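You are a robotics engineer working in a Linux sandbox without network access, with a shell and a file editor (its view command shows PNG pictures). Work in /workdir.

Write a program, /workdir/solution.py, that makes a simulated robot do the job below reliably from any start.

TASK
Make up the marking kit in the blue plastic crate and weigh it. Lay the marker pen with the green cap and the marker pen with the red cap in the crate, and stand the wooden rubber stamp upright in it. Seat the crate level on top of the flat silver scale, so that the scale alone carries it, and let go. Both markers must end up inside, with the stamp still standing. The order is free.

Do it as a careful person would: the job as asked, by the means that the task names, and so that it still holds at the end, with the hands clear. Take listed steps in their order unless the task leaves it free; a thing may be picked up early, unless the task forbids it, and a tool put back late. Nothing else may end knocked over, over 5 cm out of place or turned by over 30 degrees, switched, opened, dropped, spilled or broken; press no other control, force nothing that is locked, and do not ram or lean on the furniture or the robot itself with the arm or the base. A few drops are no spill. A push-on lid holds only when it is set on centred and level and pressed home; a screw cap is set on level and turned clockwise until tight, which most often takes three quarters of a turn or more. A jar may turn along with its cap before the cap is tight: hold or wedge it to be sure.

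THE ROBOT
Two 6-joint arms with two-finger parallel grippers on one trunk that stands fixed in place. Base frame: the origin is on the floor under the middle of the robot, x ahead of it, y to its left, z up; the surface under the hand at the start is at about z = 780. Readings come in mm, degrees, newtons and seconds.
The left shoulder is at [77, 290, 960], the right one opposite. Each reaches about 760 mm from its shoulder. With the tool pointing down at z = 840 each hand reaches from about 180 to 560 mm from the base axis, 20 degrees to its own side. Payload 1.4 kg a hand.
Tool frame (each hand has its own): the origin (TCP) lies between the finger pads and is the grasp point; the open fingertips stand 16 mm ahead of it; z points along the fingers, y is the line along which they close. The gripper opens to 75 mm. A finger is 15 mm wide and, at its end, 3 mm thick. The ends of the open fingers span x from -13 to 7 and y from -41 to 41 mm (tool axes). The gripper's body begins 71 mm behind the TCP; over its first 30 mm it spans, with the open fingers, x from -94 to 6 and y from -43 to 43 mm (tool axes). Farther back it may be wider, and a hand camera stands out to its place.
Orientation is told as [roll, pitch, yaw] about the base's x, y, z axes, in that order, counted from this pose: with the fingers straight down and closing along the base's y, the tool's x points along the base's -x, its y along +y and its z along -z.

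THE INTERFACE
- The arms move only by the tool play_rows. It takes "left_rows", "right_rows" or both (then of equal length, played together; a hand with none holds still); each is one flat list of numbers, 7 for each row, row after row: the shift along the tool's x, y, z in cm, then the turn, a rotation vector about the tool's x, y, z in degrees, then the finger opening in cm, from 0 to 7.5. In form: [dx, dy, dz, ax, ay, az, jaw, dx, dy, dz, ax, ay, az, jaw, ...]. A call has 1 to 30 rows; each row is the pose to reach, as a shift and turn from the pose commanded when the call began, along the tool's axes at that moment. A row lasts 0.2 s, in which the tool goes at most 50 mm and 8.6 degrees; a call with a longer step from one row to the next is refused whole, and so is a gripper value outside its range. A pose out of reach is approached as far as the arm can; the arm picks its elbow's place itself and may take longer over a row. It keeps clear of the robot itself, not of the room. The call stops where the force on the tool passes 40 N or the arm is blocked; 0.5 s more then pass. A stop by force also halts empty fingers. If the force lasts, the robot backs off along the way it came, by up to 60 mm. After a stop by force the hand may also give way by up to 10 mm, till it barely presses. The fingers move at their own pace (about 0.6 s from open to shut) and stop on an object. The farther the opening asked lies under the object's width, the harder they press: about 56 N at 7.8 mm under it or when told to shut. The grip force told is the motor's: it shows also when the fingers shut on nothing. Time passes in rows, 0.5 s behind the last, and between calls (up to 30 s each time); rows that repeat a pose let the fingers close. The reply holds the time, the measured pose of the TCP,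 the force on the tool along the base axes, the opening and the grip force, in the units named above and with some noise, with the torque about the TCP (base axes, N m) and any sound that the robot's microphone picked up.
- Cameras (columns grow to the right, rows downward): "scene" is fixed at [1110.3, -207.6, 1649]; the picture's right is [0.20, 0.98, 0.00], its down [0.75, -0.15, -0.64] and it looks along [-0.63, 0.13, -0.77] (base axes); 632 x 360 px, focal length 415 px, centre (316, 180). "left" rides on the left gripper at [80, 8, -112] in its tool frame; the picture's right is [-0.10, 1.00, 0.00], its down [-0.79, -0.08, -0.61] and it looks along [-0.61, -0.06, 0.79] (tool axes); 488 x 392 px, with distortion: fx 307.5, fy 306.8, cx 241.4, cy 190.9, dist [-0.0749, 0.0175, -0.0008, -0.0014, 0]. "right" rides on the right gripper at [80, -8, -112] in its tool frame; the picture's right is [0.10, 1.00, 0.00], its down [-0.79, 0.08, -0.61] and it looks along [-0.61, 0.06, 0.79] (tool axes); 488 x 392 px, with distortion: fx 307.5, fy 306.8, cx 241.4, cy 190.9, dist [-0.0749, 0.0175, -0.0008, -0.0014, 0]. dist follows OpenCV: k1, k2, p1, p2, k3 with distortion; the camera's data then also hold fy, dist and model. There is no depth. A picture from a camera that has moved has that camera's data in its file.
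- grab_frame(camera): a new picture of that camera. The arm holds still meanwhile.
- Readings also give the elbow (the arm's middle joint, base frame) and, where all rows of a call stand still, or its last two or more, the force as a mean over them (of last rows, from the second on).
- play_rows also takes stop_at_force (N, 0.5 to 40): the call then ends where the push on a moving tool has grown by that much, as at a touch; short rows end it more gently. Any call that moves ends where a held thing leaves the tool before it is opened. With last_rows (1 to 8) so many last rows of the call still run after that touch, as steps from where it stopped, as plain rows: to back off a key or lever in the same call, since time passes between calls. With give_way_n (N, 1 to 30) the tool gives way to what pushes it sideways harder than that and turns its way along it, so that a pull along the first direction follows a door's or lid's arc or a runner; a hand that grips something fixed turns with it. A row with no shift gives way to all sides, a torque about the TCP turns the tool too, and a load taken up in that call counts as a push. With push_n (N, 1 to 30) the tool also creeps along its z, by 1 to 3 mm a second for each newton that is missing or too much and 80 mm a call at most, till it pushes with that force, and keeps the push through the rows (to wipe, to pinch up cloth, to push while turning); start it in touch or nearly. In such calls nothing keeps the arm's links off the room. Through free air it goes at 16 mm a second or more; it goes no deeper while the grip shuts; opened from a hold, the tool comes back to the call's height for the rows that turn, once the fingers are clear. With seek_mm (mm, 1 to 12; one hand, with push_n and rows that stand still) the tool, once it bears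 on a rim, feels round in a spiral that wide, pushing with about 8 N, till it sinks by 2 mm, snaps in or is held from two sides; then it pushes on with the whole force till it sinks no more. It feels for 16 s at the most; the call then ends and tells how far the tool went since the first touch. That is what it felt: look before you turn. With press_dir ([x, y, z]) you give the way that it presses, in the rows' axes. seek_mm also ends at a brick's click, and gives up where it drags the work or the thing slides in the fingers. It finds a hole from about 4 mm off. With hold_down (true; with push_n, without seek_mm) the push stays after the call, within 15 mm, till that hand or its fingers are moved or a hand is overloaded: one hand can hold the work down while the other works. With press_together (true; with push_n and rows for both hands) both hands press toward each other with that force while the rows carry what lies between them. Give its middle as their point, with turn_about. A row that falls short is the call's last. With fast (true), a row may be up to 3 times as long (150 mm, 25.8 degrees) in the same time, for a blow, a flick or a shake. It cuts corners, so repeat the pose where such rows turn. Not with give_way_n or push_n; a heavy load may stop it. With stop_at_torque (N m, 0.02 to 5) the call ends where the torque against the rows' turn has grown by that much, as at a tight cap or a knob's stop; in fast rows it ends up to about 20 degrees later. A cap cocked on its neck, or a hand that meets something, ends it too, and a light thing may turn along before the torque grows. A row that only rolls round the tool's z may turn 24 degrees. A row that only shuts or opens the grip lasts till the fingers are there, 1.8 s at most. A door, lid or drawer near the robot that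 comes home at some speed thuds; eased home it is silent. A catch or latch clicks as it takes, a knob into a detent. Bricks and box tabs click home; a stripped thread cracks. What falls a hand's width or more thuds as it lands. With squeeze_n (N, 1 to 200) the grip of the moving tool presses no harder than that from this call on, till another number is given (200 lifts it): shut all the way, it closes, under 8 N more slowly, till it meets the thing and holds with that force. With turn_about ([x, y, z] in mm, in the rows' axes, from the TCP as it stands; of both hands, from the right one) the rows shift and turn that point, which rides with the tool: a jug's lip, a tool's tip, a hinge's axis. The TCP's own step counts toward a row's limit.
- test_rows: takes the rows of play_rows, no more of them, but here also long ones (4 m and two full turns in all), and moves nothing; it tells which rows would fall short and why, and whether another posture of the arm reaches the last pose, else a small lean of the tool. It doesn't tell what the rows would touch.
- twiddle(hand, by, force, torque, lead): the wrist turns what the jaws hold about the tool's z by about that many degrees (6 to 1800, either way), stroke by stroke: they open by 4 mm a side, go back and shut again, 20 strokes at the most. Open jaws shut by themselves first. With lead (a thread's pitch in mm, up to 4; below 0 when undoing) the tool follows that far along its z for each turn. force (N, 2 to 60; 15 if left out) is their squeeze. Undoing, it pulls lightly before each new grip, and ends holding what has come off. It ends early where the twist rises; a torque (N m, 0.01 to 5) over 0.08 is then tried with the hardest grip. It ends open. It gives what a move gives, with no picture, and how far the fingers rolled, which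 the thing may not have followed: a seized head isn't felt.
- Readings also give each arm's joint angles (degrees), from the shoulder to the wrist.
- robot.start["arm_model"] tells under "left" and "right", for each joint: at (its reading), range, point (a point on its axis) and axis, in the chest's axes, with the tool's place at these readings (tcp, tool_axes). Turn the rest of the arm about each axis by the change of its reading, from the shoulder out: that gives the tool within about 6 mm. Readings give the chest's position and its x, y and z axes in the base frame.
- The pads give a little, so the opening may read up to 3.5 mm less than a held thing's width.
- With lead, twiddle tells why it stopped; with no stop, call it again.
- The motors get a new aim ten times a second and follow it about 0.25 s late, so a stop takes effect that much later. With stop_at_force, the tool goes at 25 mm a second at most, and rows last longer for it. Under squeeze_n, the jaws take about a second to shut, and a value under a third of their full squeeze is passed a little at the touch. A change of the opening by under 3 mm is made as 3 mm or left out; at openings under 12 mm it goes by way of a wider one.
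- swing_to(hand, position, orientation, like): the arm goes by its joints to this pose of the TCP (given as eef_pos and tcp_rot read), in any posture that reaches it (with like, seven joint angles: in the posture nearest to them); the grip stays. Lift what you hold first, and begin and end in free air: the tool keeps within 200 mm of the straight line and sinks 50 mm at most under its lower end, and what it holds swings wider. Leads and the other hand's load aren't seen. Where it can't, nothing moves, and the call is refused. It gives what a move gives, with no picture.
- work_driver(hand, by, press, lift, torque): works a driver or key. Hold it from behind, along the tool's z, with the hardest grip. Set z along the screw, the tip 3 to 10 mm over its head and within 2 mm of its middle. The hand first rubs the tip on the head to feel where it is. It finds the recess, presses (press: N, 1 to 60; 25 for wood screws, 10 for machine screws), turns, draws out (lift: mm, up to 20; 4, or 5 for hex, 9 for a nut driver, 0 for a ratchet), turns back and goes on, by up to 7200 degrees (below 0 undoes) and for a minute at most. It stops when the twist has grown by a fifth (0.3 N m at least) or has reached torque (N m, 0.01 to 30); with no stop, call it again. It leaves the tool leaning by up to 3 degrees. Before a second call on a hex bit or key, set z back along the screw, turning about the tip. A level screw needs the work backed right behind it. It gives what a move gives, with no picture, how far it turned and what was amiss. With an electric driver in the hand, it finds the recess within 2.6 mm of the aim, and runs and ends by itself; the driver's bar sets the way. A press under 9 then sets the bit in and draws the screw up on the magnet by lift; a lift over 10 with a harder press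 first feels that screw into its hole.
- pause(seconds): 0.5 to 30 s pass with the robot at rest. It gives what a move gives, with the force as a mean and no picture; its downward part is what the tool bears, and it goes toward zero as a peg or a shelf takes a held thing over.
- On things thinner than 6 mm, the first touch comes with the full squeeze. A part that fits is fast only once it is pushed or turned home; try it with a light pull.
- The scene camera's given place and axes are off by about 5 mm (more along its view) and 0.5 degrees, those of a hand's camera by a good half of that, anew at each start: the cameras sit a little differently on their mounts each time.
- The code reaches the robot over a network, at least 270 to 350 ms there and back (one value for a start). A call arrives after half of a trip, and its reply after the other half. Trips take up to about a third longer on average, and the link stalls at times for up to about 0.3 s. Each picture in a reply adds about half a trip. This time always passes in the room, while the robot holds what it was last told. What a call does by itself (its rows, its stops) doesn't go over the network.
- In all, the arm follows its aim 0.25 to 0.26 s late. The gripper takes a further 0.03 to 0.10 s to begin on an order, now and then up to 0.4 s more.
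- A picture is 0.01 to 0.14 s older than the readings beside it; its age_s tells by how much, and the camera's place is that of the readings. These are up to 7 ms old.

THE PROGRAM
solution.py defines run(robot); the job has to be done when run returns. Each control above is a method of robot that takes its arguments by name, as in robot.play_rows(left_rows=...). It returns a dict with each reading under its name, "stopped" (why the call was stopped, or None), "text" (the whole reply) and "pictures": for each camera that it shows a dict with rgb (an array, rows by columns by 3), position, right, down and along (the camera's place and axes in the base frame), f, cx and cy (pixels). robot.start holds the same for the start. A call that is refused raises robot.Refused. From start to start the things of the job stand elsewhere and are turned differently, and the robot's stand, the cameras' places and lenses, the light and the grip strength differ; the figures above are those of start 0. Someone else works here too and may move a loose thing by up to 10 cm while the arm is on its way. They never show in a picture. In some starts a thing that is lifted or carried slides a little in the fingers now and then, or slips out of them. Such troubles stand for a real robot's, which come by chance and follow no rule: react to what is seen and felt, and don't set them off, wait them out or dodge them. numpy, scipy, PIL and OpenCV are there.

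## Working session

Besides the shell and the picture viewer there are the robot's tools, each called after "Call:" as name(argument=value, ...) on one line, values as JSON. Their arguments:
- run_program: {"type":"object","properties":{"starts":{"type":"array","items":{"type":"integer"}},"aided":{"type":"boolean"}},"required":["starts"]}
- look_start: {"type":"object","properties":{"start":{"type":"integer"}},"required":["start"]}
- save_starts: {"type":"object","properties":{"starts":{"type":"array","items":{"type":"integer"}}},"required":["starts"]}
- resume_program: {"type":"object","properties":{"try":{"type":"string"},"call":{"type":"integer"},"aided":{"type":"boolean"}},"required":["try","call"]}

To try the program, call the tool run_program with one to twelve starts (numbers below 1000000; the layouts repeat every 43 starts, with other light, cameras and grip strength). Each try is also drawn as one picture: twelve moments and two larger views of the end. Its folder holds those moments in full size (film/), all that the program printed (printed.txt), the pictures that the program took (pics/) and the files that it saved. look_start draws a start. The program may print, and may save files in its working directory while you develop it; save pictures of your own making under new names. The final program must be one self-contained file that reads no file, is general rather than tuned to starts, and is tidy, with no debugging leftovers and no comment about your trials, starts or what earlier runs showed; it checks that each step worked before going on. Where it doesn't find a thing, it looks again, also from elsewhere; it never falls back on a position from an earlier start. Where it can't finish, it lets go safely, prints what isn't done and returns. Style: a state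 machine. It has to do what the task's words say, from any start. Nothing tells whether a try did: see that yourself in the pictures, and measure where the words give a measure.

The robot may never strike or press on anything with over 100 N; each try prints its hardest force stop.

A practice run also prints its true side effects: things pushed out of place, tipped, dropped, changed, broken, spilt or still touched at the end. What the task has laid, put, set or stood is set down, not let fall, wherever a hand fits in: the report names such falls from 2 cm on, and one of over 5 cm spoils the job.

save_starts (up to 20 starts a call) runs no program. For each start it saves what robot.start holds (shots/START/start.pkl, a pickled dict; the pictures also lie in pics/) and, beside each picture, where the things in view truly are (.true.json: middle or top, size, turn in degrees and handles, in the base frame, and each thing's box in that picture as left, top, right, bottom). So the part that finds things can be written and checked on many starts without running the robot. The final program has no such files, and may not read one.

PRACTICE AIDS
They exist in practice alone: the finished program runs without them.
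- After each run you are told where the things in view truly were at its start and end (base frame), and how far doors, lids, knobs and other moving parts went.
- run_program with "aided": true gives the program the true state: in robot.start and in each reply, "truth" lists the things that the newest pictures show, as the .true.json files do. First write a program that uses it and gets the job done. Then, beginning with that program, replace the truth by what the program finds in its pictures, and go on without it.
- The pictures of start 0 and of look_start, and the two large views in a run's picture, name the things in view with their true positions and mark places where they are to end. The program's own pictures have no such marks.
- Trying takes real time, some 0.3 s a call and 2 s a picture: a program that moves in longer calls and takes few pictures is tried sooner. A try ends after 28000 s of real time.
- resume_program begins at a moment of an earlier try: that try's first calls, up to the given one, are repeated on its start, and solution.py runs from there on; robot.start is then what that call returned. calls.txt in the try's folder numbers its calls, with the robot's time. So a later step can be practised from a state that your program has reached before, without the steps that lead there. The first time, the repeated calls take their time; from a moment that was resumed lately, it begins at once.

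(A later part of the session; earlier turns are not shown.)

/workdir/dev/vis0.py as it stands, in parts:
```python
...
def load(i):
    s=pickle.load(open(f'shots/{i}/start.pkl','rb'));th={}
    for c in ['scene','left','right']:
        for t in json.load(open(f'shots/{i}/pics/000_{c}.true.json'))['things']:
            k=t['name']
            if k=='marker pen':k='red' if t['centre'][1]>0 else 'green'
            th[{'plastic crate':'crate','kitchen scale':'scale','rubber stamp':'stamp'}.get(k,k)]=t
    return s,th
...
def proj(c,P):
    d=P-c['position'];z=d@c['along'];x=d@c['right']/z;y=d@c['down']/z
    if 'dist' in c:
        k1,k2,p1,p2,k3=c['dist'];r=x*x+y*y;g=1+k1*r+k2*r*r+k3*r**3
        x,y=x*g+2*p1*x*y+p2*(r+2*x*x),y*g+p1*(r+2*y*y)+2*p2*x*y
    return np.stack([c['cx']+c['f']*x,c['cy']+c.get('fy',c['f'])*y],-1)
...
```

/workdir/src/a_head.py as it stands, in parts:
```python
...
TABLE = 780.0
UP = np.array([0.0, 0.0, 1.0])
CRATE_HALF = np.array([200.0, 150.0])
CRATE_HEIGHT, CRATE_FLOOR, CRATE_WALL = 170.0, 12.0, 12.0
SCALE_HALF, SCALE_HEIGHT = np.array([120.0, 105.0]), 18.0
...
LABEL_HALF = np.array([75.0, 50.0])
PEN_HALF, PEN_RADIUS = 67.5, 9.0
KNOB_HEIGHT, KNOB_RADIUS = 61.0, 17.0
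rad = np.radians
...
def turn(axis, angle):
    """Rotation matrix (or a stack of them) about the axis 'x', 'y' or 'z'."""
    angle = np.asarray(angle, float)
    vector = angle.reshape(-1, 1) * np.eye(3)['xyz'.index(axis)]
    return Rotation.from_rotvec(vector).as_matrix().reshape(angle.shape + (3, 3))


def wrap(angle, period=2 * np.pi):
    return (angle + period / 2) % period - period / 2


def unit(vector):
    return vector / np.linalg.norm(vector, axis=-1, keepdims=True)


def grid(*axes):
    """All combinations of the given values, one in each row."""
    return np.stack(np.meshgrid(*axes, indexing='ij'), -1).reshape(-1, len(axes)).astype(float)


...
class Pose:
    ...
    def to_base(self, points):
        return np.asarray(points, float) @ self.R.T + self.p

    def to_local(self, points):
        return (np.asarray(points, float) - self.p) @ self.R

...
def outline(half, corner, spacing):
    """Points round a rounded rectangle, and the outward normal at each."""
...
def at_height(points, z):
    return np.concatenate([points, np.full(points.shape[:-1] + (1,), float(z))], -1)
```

View /workdir/dev/v.png

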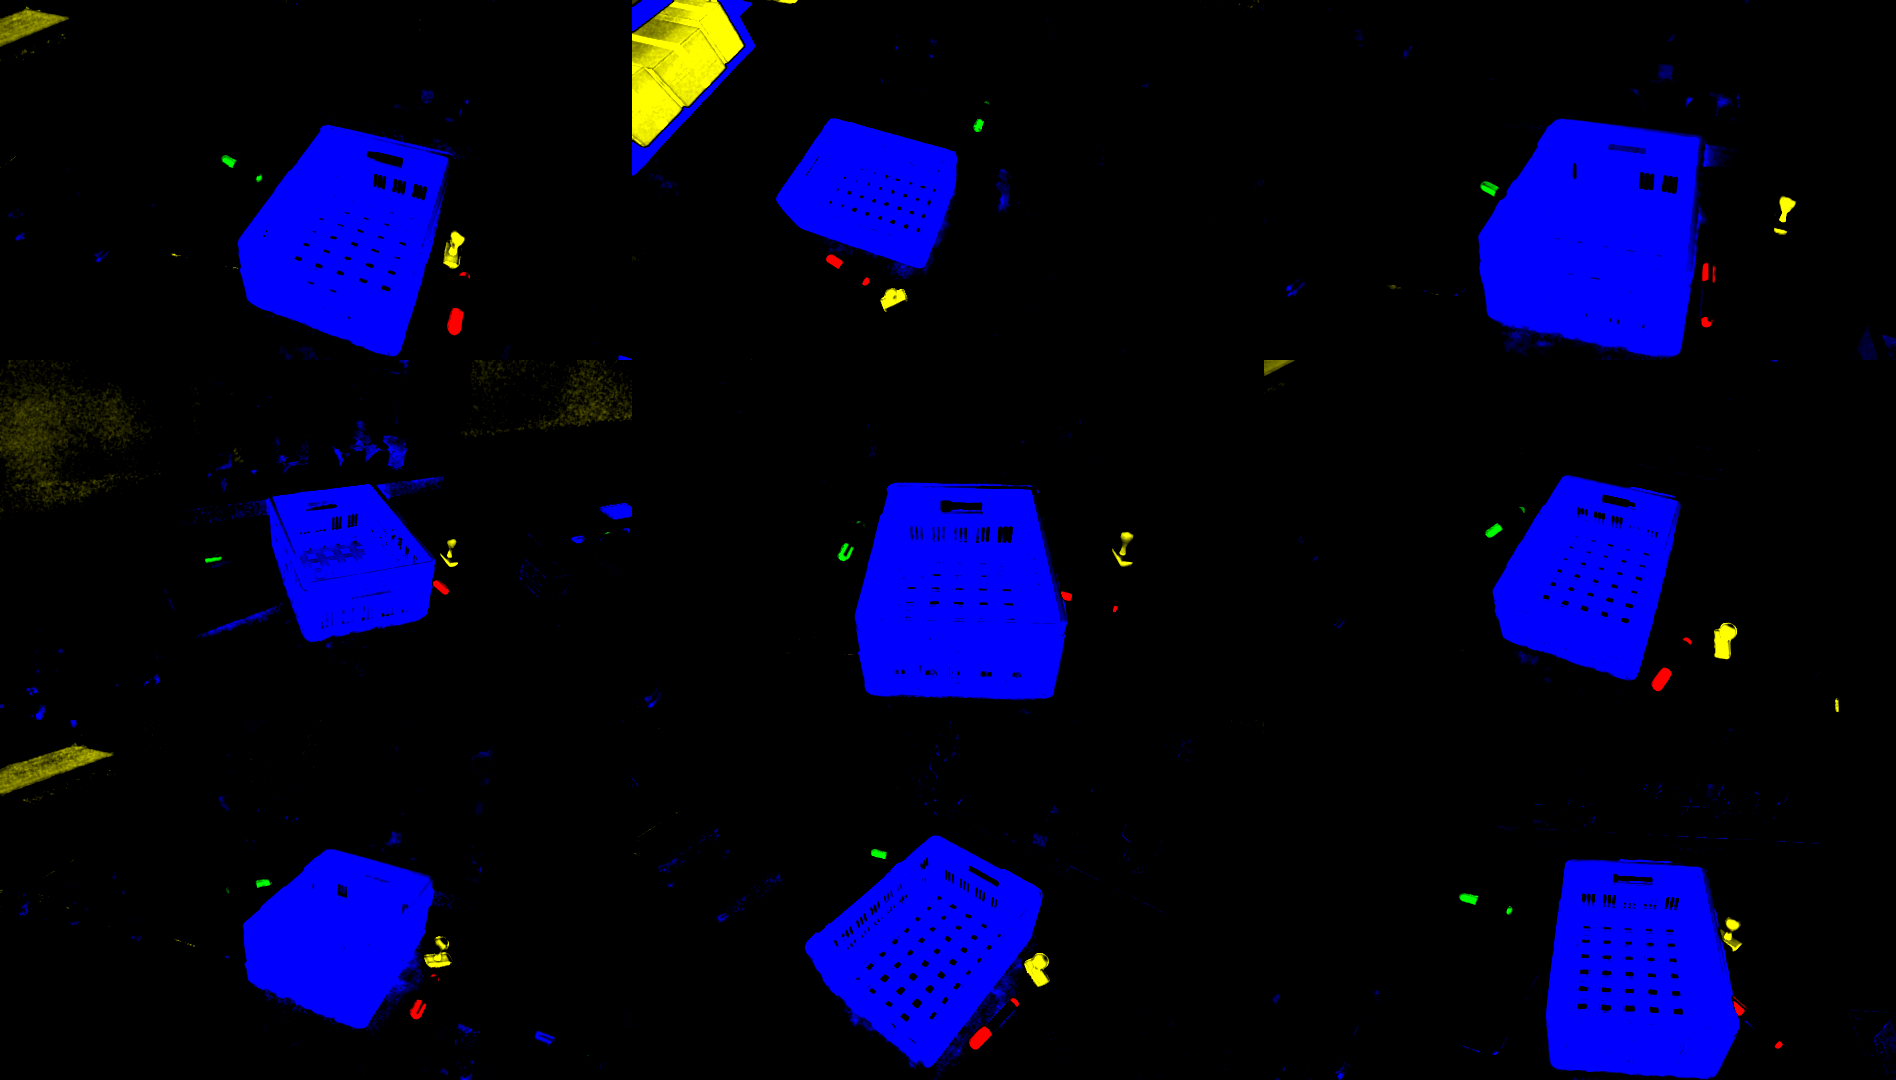

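```bash
cd /workdir; cat > src/b_vision.py <<'E'

# ---------------------------------------------------------------- seeing

def ramp(value, low, high):
    return np.clip((value - low) / (high - low), 0, 1)


class View:
    """One picture, with its camera and a map (0 to 1) for each colour of interest."""

    def __init__(self, picture):
        axes = np.array([picture['right'], picture['down'], picture['along']], float).T
        self.pose = Pose(np.array(picture['position'], float), axes)
        self.focal = np.array([picture['f'], picture.get('fy', picture['f'])], float)
        self.centre = np.array([picture['cx'], picture['cy']], float)
        self.dist = np.array(picture.get('dist', np.zeros(5)), float)
        rgb = cv2.GaussianBlur(np.asarray(picture['rgb'], np.float32), (0, 0), 0.6)
        level = np.log(rgb + 12)
        chroma = level - level[..., 1:2]
        greyish = (np.abs(chroma).max(-1) < 0.35) & (rgb.max(-1) < 245) & (rgb.max(-1) > 20)
        if greyish.any():
            level -= np.median(chroma[greyish], 0)
        r, g, b = np.moveaxis(level, -1, 0)
        hue = (r - g) / np.maximum(r - b, 0.05)
        self.light = level.min(-1)
        self.colour = {
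            'blue': ramp(np.minimum(b - g, 0.6 * (b - r)), 0.1, 0.3),
            'green': ramp(g - np.maximum(r, b), 0.12, 0.34),
            'red': ramp(r - g, 0.25, 0.6) * ramp(hue, 0.62, 0.8),
            'wood': ramp(r - b, 0.2, 0.5) * ramp(hue, 0.8, 0.62) * ramp(hue, 0.1, 0.25),
        }
        self.hidden = np.zeros(r.shape, np.uint8)

    def project(self, points):
        local = self.pose.to_local(points)
        depth = np.maximum(local[..., 2], 1.0)
        x, y = np.clip(local[..., 0] / depth, -2, 2), np.clip(local[..., 1] / depth, -2, 2)
        k1, k2, p1, p2, k3 = self.dist
        r2 = x * x + y * y
        gain = 1 + r2 * (k1 + r2 * (k2 + r2 * k3))
        bent = [x * gain + 2 * p1 * x * y + p2 * (r2 + 2 * x * x), y * gain + p1 * (r2 + 2 * y * y) + 2 * p2 * x * y]
        return np.stack(bent, -1) * self.focal + self.centre

    def on_plane(self, pixel, z):
        """The point at height z that a pixel shows, and the size of that pixel there."""
        flat = ((np.asarray(pixel, float) - self.centre) / self.focal).reshape(1, 1, 2)
        ray = self.pose.R @ np.append(cv2.undistortPoints(flat, np.eye(3), self.dist).ravel(), 1)
        depth = (z - self.pose.p[2]) / min(ray[2], -1e-3)
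        return self.pose.p + depth * ray, depth / self.focal[0]

    def sample(self, image, pixels, outside=0.0):
        return ndimage.map_coordinates(image, [pixels[..., 1], pixels[..., 0]], order=1, cval=outside)

    def draw(self, parts):
        """The silhouette of convex parts, each given by its corner points."""
        mask = np.zeros(self.light.shape, np.uint8)
        for part in parts:
            hull = cv2.convexHull(np.round(self.project(part) * 16).astype(np.int32))
            cv2.fillConvexPoly(mask, hull, 1, shift=4)
        return mask

    def hide(self, centres, radii):
        """Mark what lies behind these balls as unseen."""
        depths = self.pose.to_local(centres)[:, 2]
        for pixel, radius, depth in zip(self.project(centres), radii, depths):
            if depth > 1.5 * radius:
                cv2.circle(self.hidden, tuple(int(v) for v in pixel), int(radius * self.focal[0] / depth) + 3, 1, -1)

    def blobs(self, colour, z, least, most):
        """Places at height z, within the work area, of patches of a colour with an area between two bounds."""
        mask = cv2.morphologyEx((self.colour[colour] > 0.5).astype(np.uint8), cv2.MORPH_CLOSE, np.ones((5, 5)))
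        _, _, stats, middles = cv2.connectedComponentsWithStats(mask)
        found = []
        for pixels, middle in zip(stats[1:, cv2.CC_STAT_AREA], middles[1:]):
            place, size = self.on_plane(middle, z)
            if pixels >= 4 and least < pixels * size ** 2 < most and in_work_area(place):
                found.append((pixels * size ** 2, place))
        return [place for _, place in sorted(found, key=lambda blob: -blob[0])[:5]]


def in_work_area(place):
    return 170 < place[0] < 1050 and abs(place[1]) < 640


def narrow_down(score, best, spans, rounds=5, count=5):
    """Climb a score, which takes a stack of guesses, on ever finer grids."""
    steps = grid(*[np.linspace(-1, 1, count)] * len(best))
    spans, value = np.array(spans, float), 0.0
    for _ in range(rounds):
        guesses = best + steps * spans
        values = score(guesses)
        best, value, spans = guesses[values.argmax()], float(values.max()), spans * 0.5
    return best, value


def spread(guesses, points, z):
    """Model points set at each guess of (x, y, yaw)."""
    return points @ np.swapaxes(turn('z', guesses[:, 2]), 1, 2) + at_height(guesses[:, None, :2], z)


def simplex(cost, first, steps):
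    first = np.array(first, float)
    corners = np.vstack([first, first + np.diag(steps)])
    options = dict(initial_simplex=corners, maxfev=110 * len(first), xatol=0.2, fatol=1e-4)
    result = optimize.minimize(cost, first, method='Nelder-Mead', options=options)
    return result.x, float(result.fun)


def overlap(view, mask, parts):
    """Shared part of a mask and a model's silhouette over their union, with unseen pixels left out."""
    seen = 1 - view.hidden
    drawn = view.draw(parts) & seen
    shared = cv2.countNonZero(drawn & mask)
    return shared / max(cv2.countNonZero(drawn | (mask & seen)), 1)


CRATE_HULL = np.vstack([at_height(outline(CRATE_HALF - inset, 14, 400)[0], z) for inset, z in ((3, 2), (0, 168))])


def crate_patch(view):
    """The largest blue patch of the work area, with its slots and holes filled in."""
    mask = cv2.morphologyEx((view.colour['blue'] > 0.6).astype(np.uint8), cv2.MORPH_CLOSE, np.ones((3, 3)))
    mask = cv2.morphologyEx(ndimage.binary_fill_holes(mask).astype(np.uint8), cv2.MORPH_OPEN, np.ones((7, 7)))
    _, labels, stats, middles = cv2.connectedComponentsWithStats(mask)
    for label in np.argsort(-stats[1:, cv2.CC_STAT_AREA]) + 1:
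        place, size = view.on_plane(middles[label], TABLE + CRATE_HEIGHT / 2)
        if in_work_area(place) and stats[label, cv2.CC_STAT_AREA] * size ** 2 > 20000:
            return (labels == label).astype(np.uint8), place
    return None, None


def fit_crate(view, guess=None, free_tilt=False):
    """The pose of the middle of the crate's underside, or None. Its height is that of the guess."""
    mask, place = crate_patch(view)
    if mask is None:
        return None
    base = guess or Pose.flat(place[0], place[1], TABLE)

    def pose(v):
        tilt = turn('x', rad(v[3])) @ turn('y', rad(v[4])) if free_tilt else np.eye(3)
        return Pose(base.p + [v[0], v[1], 0], turn('z', rad(v[2])) @ base.R @ tilt)

    def cost(v):
        return -overlap(view, mask, [pose(v).to_base(CRATE_HULL)])

    steps = [15, 15, 4] + [2, 2] * free_tilt
    shifts = ([0, 0], place[:2] - base.p[:2])
    firsts = [[*shift, yaw] + [0, 0] * free_tilt for shift in shifts for yaw in range(-90, 90, 15)]
    best, value = min((simplex(cost, first, steps) for first in sorted(firsts, key=cost)[:2]), key=lambda fit: fit[1])
    best, value = simplex(cost, best, np.array(steps) / 3)
    return pose(best) if -value > 0.85 else None


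def fit_plate(view, half, z, middle, reach, bright=False):
    """The flat rounded rectangle at height z, within reach of a middle, whose edges show best: (pose, score)."""
    cell = 3.0
    count = int((reach + np.linalg.norm(half) + 15) / cell)
    steps = np.arange(-count, count + 1) * cell
    pixels = view.project(at_height(grid(steps, steps).reshape(len(steps), -1, 2) + middle[:2], z))
    blocked = cv2.dilate(np.maximum(view.hidden, view.colour['blue'] > 0.6).astype(np.uint8), np.ones((5, 5)))
    seen = cv2.erode((view.sample(blocked, pixels, 1) == 0).astype(np.float32), np.ones((5, 5)))
    grain = view.on_plane(view.project(at_height(middle[:2], z)), z)[1]
    light = view.sample(cv2.GaussianBlur(view.light, (0, 0), max(0.3, 0.4 * cell / grain)), pixels)
    light = cv2.GaussianBlur(light, (0, 0), 0.8)
    slope_x, slope_y = np.gradient(light)
    points, normals = outline(half, 16, cell)
    size = 2 * int(np.linalg.norm(half) / cell + 2) + 1
    inside = ((np.abs(steps)[:, None] <= reach) & (np.abs(steps) <= reach))

    def gather(image, offsets):
        kernel = np.zeros((size, size), np.float32)
        np.add.at(kernel, tuple(np.round(offsets / cell).astype(int).T + size // 2), 1 / len(offsets))
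        return cv2.filter2D(image.astype(np.float32), -1, kernel, borderType=cv2.BORDER_CONSTANT)

    def firm(slope):
        return slope / (np.abs(slope) + 0.04)

    face = grid(np.arange(14 - half[0], half[0] - 14, 6), np.arange(14 - half[1], half[1] - 14, 6))
    roughness = firm(np.hypot(slope_x, slope_y)) * seen
    best = (None, -1.0)
    for yaw in rad(np.arange(-90, 90, 2.5)):
        spin = turn('z', yaw)[:2, :2]
        total = 0
        for axis in (0, 1):
            across, along = spin[:, axis], spin[:, 1 - axis]
            edge = firm(slope_x * across[0] + slope_y * across[1])
            clutter = np.abs(firm(slope_x * along[0] + slope_y * along[1]))
            for sign in (1, -1):
                side = points[normals[:, axis] * sign > 0.9] @ spin.T
                total = total + gather(((-sign * edge if bright else np.abs(edge)) - 0.7 * clutter) * seen, side) / 4
        score = total / (gather(seen, points @ spin.T) + 0.25) * 1.25
        if not bright:
            score = score - 0.4 * gather(roughness, face @ spin.T) / (gather(seen, face @ spin.T) + 0.01)
        row, column = np.unravel_index(np.where(inside, score, -1).argmax(), score.shape)
        if score[row, column] > best[1]:
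            best = (Pose.flat(middle[0] + steps[row], middle[1] + steps[column], TABLE, yaw), float(score[row, column]))
    return best


PEN_CAP = grid(np.linspace(22, 63, 6), [-5, 0, 5], [0])
PEN_TAIL = grid([-64], [-4, 0, 4], [0])
PEN_BARREL = grid(np.linspace(-54, 12, 7), [-4, 4], [0])
PEN_FLANKS = grid(np.linspace(-54, 12, 7), [-16, 16], [0])
PEN_AROUND = np.vstack([grid(np.linspace(22, 63, 5), [-15, 15], [0]), grid([-73, 73], [-4, 0, 4], [0]), PEN_BARREL])


def fit_pen(view, colour, floor):
    """The pen with a cap of this colour lying at a floor's height: (pose with x toward the cap, score)."""
    z = floor + PEN_RADIUS
    tint = view.colour[colour]

    def score(guesses):
        def read(image, points, outside=0.0):
            return view.sample(image, view.project(spread(guesses, points, z)), outside)
        flanks = read(view.light, PEN_FLANKS, 9.0)
        contrast = ramp(read(view.light, PEN_BARREL) - flanks, 0, 0.9).mean(-1)
        return (read(tint, PEN_CAP).mean(-1) + 0.35 * read(tint, PEN_TAIL).mean(-1) + 0.65 * contrast
                - 1.2 * read(tint, PEN_AROUND).mean(-1)) / 2

    best = (None, 0.0)
    for place in view.blobs(colour, z, 20, 2500):
        along, yaw = grid([-63, -52, -42, -32, -22, 64], rad(np.arange(0, 360, 5))).T
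        guesses = np.stack([place[0] + along * np.cos(yaw), place[1] + along * np.sin(yaw), yaw], -1)
        for first in guesses[np.argsort(-score(guesses))[:3]]:
            (x, y, heading), value = narrow_down(score, first, [8, 8, rad(7)])
            if value > best[1]:
                best = (Pose.flat(x, y, z, heading), value)
    return best


def ball(radius, z):
    lift, around = rad(grid(np.arange(-75, 90, 25), np.arange(0, 360, 24))).T
    return radius * np.stack([np.cos(lift) * np.cos(around), np.cos(lift) * np.sin(around), np.sin(lift)], -1) + z * UP


STAMP_PARTS = [grid([-30, 30], [-15, 15], [4, 22]), np.vstack([ball(6.5, 26), ball(7.5, 46)]), ball(KNOB_RADIUS, KNOB_HEIGHT)]
STAMP_RESTS = {
    'upright': Pose(np.zeros(3)),
    'on its face': Pose(np.array([0, -30.0, 16.5]), turn('x', -np.pi / 2)),
    'on its end': Pose(np.array([-30.0, 0, 31]), turn('y', rad(109))),
}


def fit_stamp(view, floor, rest='upright'):
    """The stamp, resting in the given way at a floor's height: (pose of the middle of its sole, score)."""
    wood = (view.colour['wood'] > 0.5).astype(np.uint8)
    best = (None, 0.0)
    for place in view.blobs('wood', floor + (35 if rest == 'upright' else 16), 120, 7000)[:2]:
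        mask = wood & view.draw([place + ball(65, 0)])

        def pose(v):
            return Pose.flat(place[0] + v[0], place[1] + v[1], floor, rad(v[2])) @ STAMP_RESTS[rest]

        def cost(v):
            return -overlap(view, mask, [pose(v).to_base(part) for part in STAMP_PARTS])

        firsts = sorted(grid([-12, 0, 12], [-12, 0, 12], np.arange(0, 180 if rest == 'upright' else 360, 30)), key=cost)
        fit, value = min((simplex(cost, first, [6, 6, 15]) for first in firsts[:3]), key=lambda fit: fit[1])
        if -value > best[1]:
            best = (pose(fit), -value)
    return best


def fit_knob(view, guess):
    """The middle of the stamp's knob from its round edge, whose size gives its distance: (place, score)."""
    sight = unit(guess - view.pose.p)
    side = unit(np.cross(sight, view.pose.R[:, 1]))
    axes = np.array([side, np.cross(sight, side), sight])
    around = rad(np.arange(0, 360, 8))
    ring = np.stack([np.cos(around), np.sin(around)], -1) @ axes[:2]

    def score(guesses):
        middles = (guess + guesses @ axes)[:, None]
        inner, outer = (view.sample(view.colour['wood'], view.project(middles + (KNOB_RADIUS + off) * ring))
                        for off in (-1.3, 1.3))
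        return (inner - outer).mean(-1)

    guesses = grid(np.arange(-9, 10, 1.5), np.arange(-9, 10, 1.5), np.arange(-24, 25, 8))
    best, value = narrow_down(score, guesses[score(guesses).argmax()], [1.5, 1.5, 8], 4)
    return guess + best @ axes, value

E
cat > dev/tv.py <<'E'
import time,sys
exec(open('dev/vis0.py').read());exec(open('src/a_head.py').read());exec(open('src/b_vision.py').read())
def err(p,t,per):
    if p is None:return '   none        '
    return '%4.0f%4.0f%5.0f '%(*(p.p[:2]-t['centre'][:2]),np.degrees(wrap(p.yaw-rad(t['yaw']),rad(per))))
for i in range(30):
    s,th=load(i);t0=time.time();v=View(s['pictures']['scene'])
    c=fit_crate(v);t1=time.time();sc,q=fit_plate(v,SCALE_HALF,798,np.array([600,-250.]),330);t2=time.time()
    lb,ql=fit_plate(v,LABEL_HALF,844,sc.p+[100,-260,0],130,True)
    g,qg=fit_pen(v,'green',780);r,qr=fit_pen(v,'red',780);t3=time.time();st,qs=fit_stamp(v,780);t4=time.time()
    th['scale']['yaw']+=0
    print('%2d'%i,'C',err(c,th['crate'],180),'S',err(sc,th['scale'],180),'%.2f'%q,'G',err(g,th['green'],360),'%.2f'%qg,'R',err(r,th['red'],360),'%.2f'%qr,'T',err(st,th['stamp'],180),'%.2f'%qs,'L%5.0f%5.0f%4.0f %.2f'%(*(lb.p-sc.p)[:2],np.degrees(lb.yaw),ql))
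print(t1-t0,t2-t1,t3-t2,t4-t3)
E
python3 dev/tv.py
```

```text
 0 C   -2  -4   -0  S    2   1   90  0.57 G   -1  -2   -1  0.85 R   -1   3    0  0.81 T  -43  17   87  0.07 L  166 -212   2 0.60
 1 C    6   0    1  S   10   5  -88  0.49 G    7  -2    5  0.76 R    5  -3    2  0.87 T   11  -3  -26  0.61 L  169 -218   2 0.56
 2 C    1   0    1  S    3   5   90  0.46 G    6   2    2  0.81 R    1  -3    2  0.88 T    8  -1   -3  0.63 L  133 -218   0 0.48
 3 C  -11 -16   -1  S  -17 -14  -89  0.59 G  -15 -12   -3  0.78 R   -8 -13    1  0.81 T   -8 -18   13  0.64 L  103 -224   2 0.65
 4 C    4   6   -1  S    7   5  -90  0.52 G   10  10    6  0.65 R   10   7   -3  0.80 T   21   1  -13  0.60 L  169 -242   2 0.60
 5 C   -5   1   -1  S   -9   7   90  0.43 G  -10  11   -4  0.73 R    2  -5    1  0.94 T    2  -3   -3  0.82 L  172 -188   0 0.63
 6 C    2 -15   -1  S    0  -9  -90  0.65 G   -2 -12   -2  0.70 R    4  -9   -3  0.71 T   -3 -14   49  0.27 L  139 -218   2 0.61
 7 C    9   3   -1  S   15  11  -89  0.50 G   16   4    1  0.79 R   14   6    1  0.81 T    3  12   36  0.28 L  160 -221   2 0.68
 8 C   -2  -3    0  S   -4   2   89  0.54 G   -4  -5    4  0.48 R   -1  -0   -1  0.70 T   -1   4   -5  0.41 L  109 -200   2 0.59
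 9 C    1  -4   -0  S    1  -2   88  0.57 G    2  -2   -1  0.87 R   -5   4   -2  0.89 T    1  -2   14  0.72 L   64 -194   2 0.65
10 C   -3  -8    1  S    0  -7  -90  0.52 G   -7 -19    7  0.76 R   -5 -11    2  0.87 T   -4  -8    1  0.84 L  127 -230   2 0.55
11 C   -6   1   -1  S   -6   2  -88  0.60 G  -15  -2    6  0.65 R   -5  12   -6  0.53 T   -4   4  -21  0.34 L  169 -215   2 0.65
12 C   -3   2   -1  S    0   7  -90  0.46 G  -10  -4    5  0.47 R   -6  -1   -1  0.99 T   -3  -7    8  0.73 L   94 -218   2 0.67
13 C   -2   4   -1  S   -9   3  -89  0.55 G  -10   5    1  0.86 R   -2  12   -7  0.50 T    0  11   -1  0.41 L  172 -227   0 0.55
14 C   -2  -5   -0  S    1   1  -90  0.50 G   -5  -3   -7  0.62 R    4  -1    1  0.64 T    4  -2  -19  0.31 L  157 -248   2 0.59
15 C   -5  -1   -0  S   -4   2  -90  0.49 G   -1   3    0  0.85 R  -10   7    0  0.90 T  -31  31   27  0.26 L   76 -233   2 0.64
16 C    4  -2    1  S    7   0   90  0.48 G    5  -0   -1  0.79 R    1  -2   -1  0.96 T    2  -3   -3  0.88 L  100 -236   2 0.55
17 C   -3   2   -2  S   -2   0   88  0.52 G   -6  -4   -5  0.63 R    4   7   -2  0.70 T   -4   6    8  0.59 L  106 -209   2 0.57
18 C   15   1   -1  S   19   4   88  0.48 G   21   6   -3  0.76 R   17   6    1  0.76 T   15   8   79  0.43 L  163 -242   2 0.66
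19 C  -15  -3    0  S  -19  -2   88  0.52 G  -20  -8    1  0.82 R  -19  -0   -3  0.91 T  -18  -4  -12  0.70 L  178 -212   2 0.44
20 C  -11  14   -2  S  -11  11  -90  0.44 G  -15  18   -5  0.63 R   -9  19   -1  0.75 T  -12  23  -39  0.28 L  160 -242   2 0.61
21 C  -10  12   -1  S  -10  16   90  0.57 G  -13  12    0  0.79 R  -11  13   -4  0.90 T   -4  10    4  0.80 L   76 -200   2 0.47
22 C    6   8   -0  S    4  12   88  0.49 G    7  13    1  0.84 R    2   9    2  0.94 T    5  16  -10  0.69 L  115 -194   2 0.70
23 C   -4   1   -1  S   -8   1  -90  0.50 G   -6 -10   -2  0.66 R  -10   4   -3  0.98 T  -11   1   -5  0.84 L  163 -248   2 0.63
24 C    0   0   -0  S    2   2   89  0.51 G    5  -7    0  0.66 R    3  -3   -1  0.95 T    3  -4   -6  0.80 L  121 -197   2 0.63
25 C   -4   1    1  S   -3   8   89  0.50 G   -6   3   -2  0.76 R    1   7   -2  0.75 T    3  11  -18  0.46 L  148 -212   2 0.63
26 C   17   2    0  S   19   7   88  0.54 G   23   2   -0  0.86 R   15   0    2  0.90 T   23  -0  -11  0.72 L  136 -212   2 0.35
27 C   13   1   -1  S    9   1   89  0.57 G    8   1   -0  0.86 R   17   0   -3  0.74 T   10  12  -54  0.39 L  127 -239   2 0.50
28 C   -2  -3   -0  S   -4   0  -89  0.55 G    1  -5    2  0.72 R   -3  -0    2  0.97 T   -5   1   13  0.64 L  172 -212   2 0.53
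29 C   -5   3    1  S   -9   4  -90  0.68 G  -16   2   -7  0.63 R  -11   4   -8  0.77 T   -4   4    9  0.71 L  160 -248   0 0.54
0.11418032646179199 2.7283661365509033 0.8384091854095459 0.08067011833190918
```

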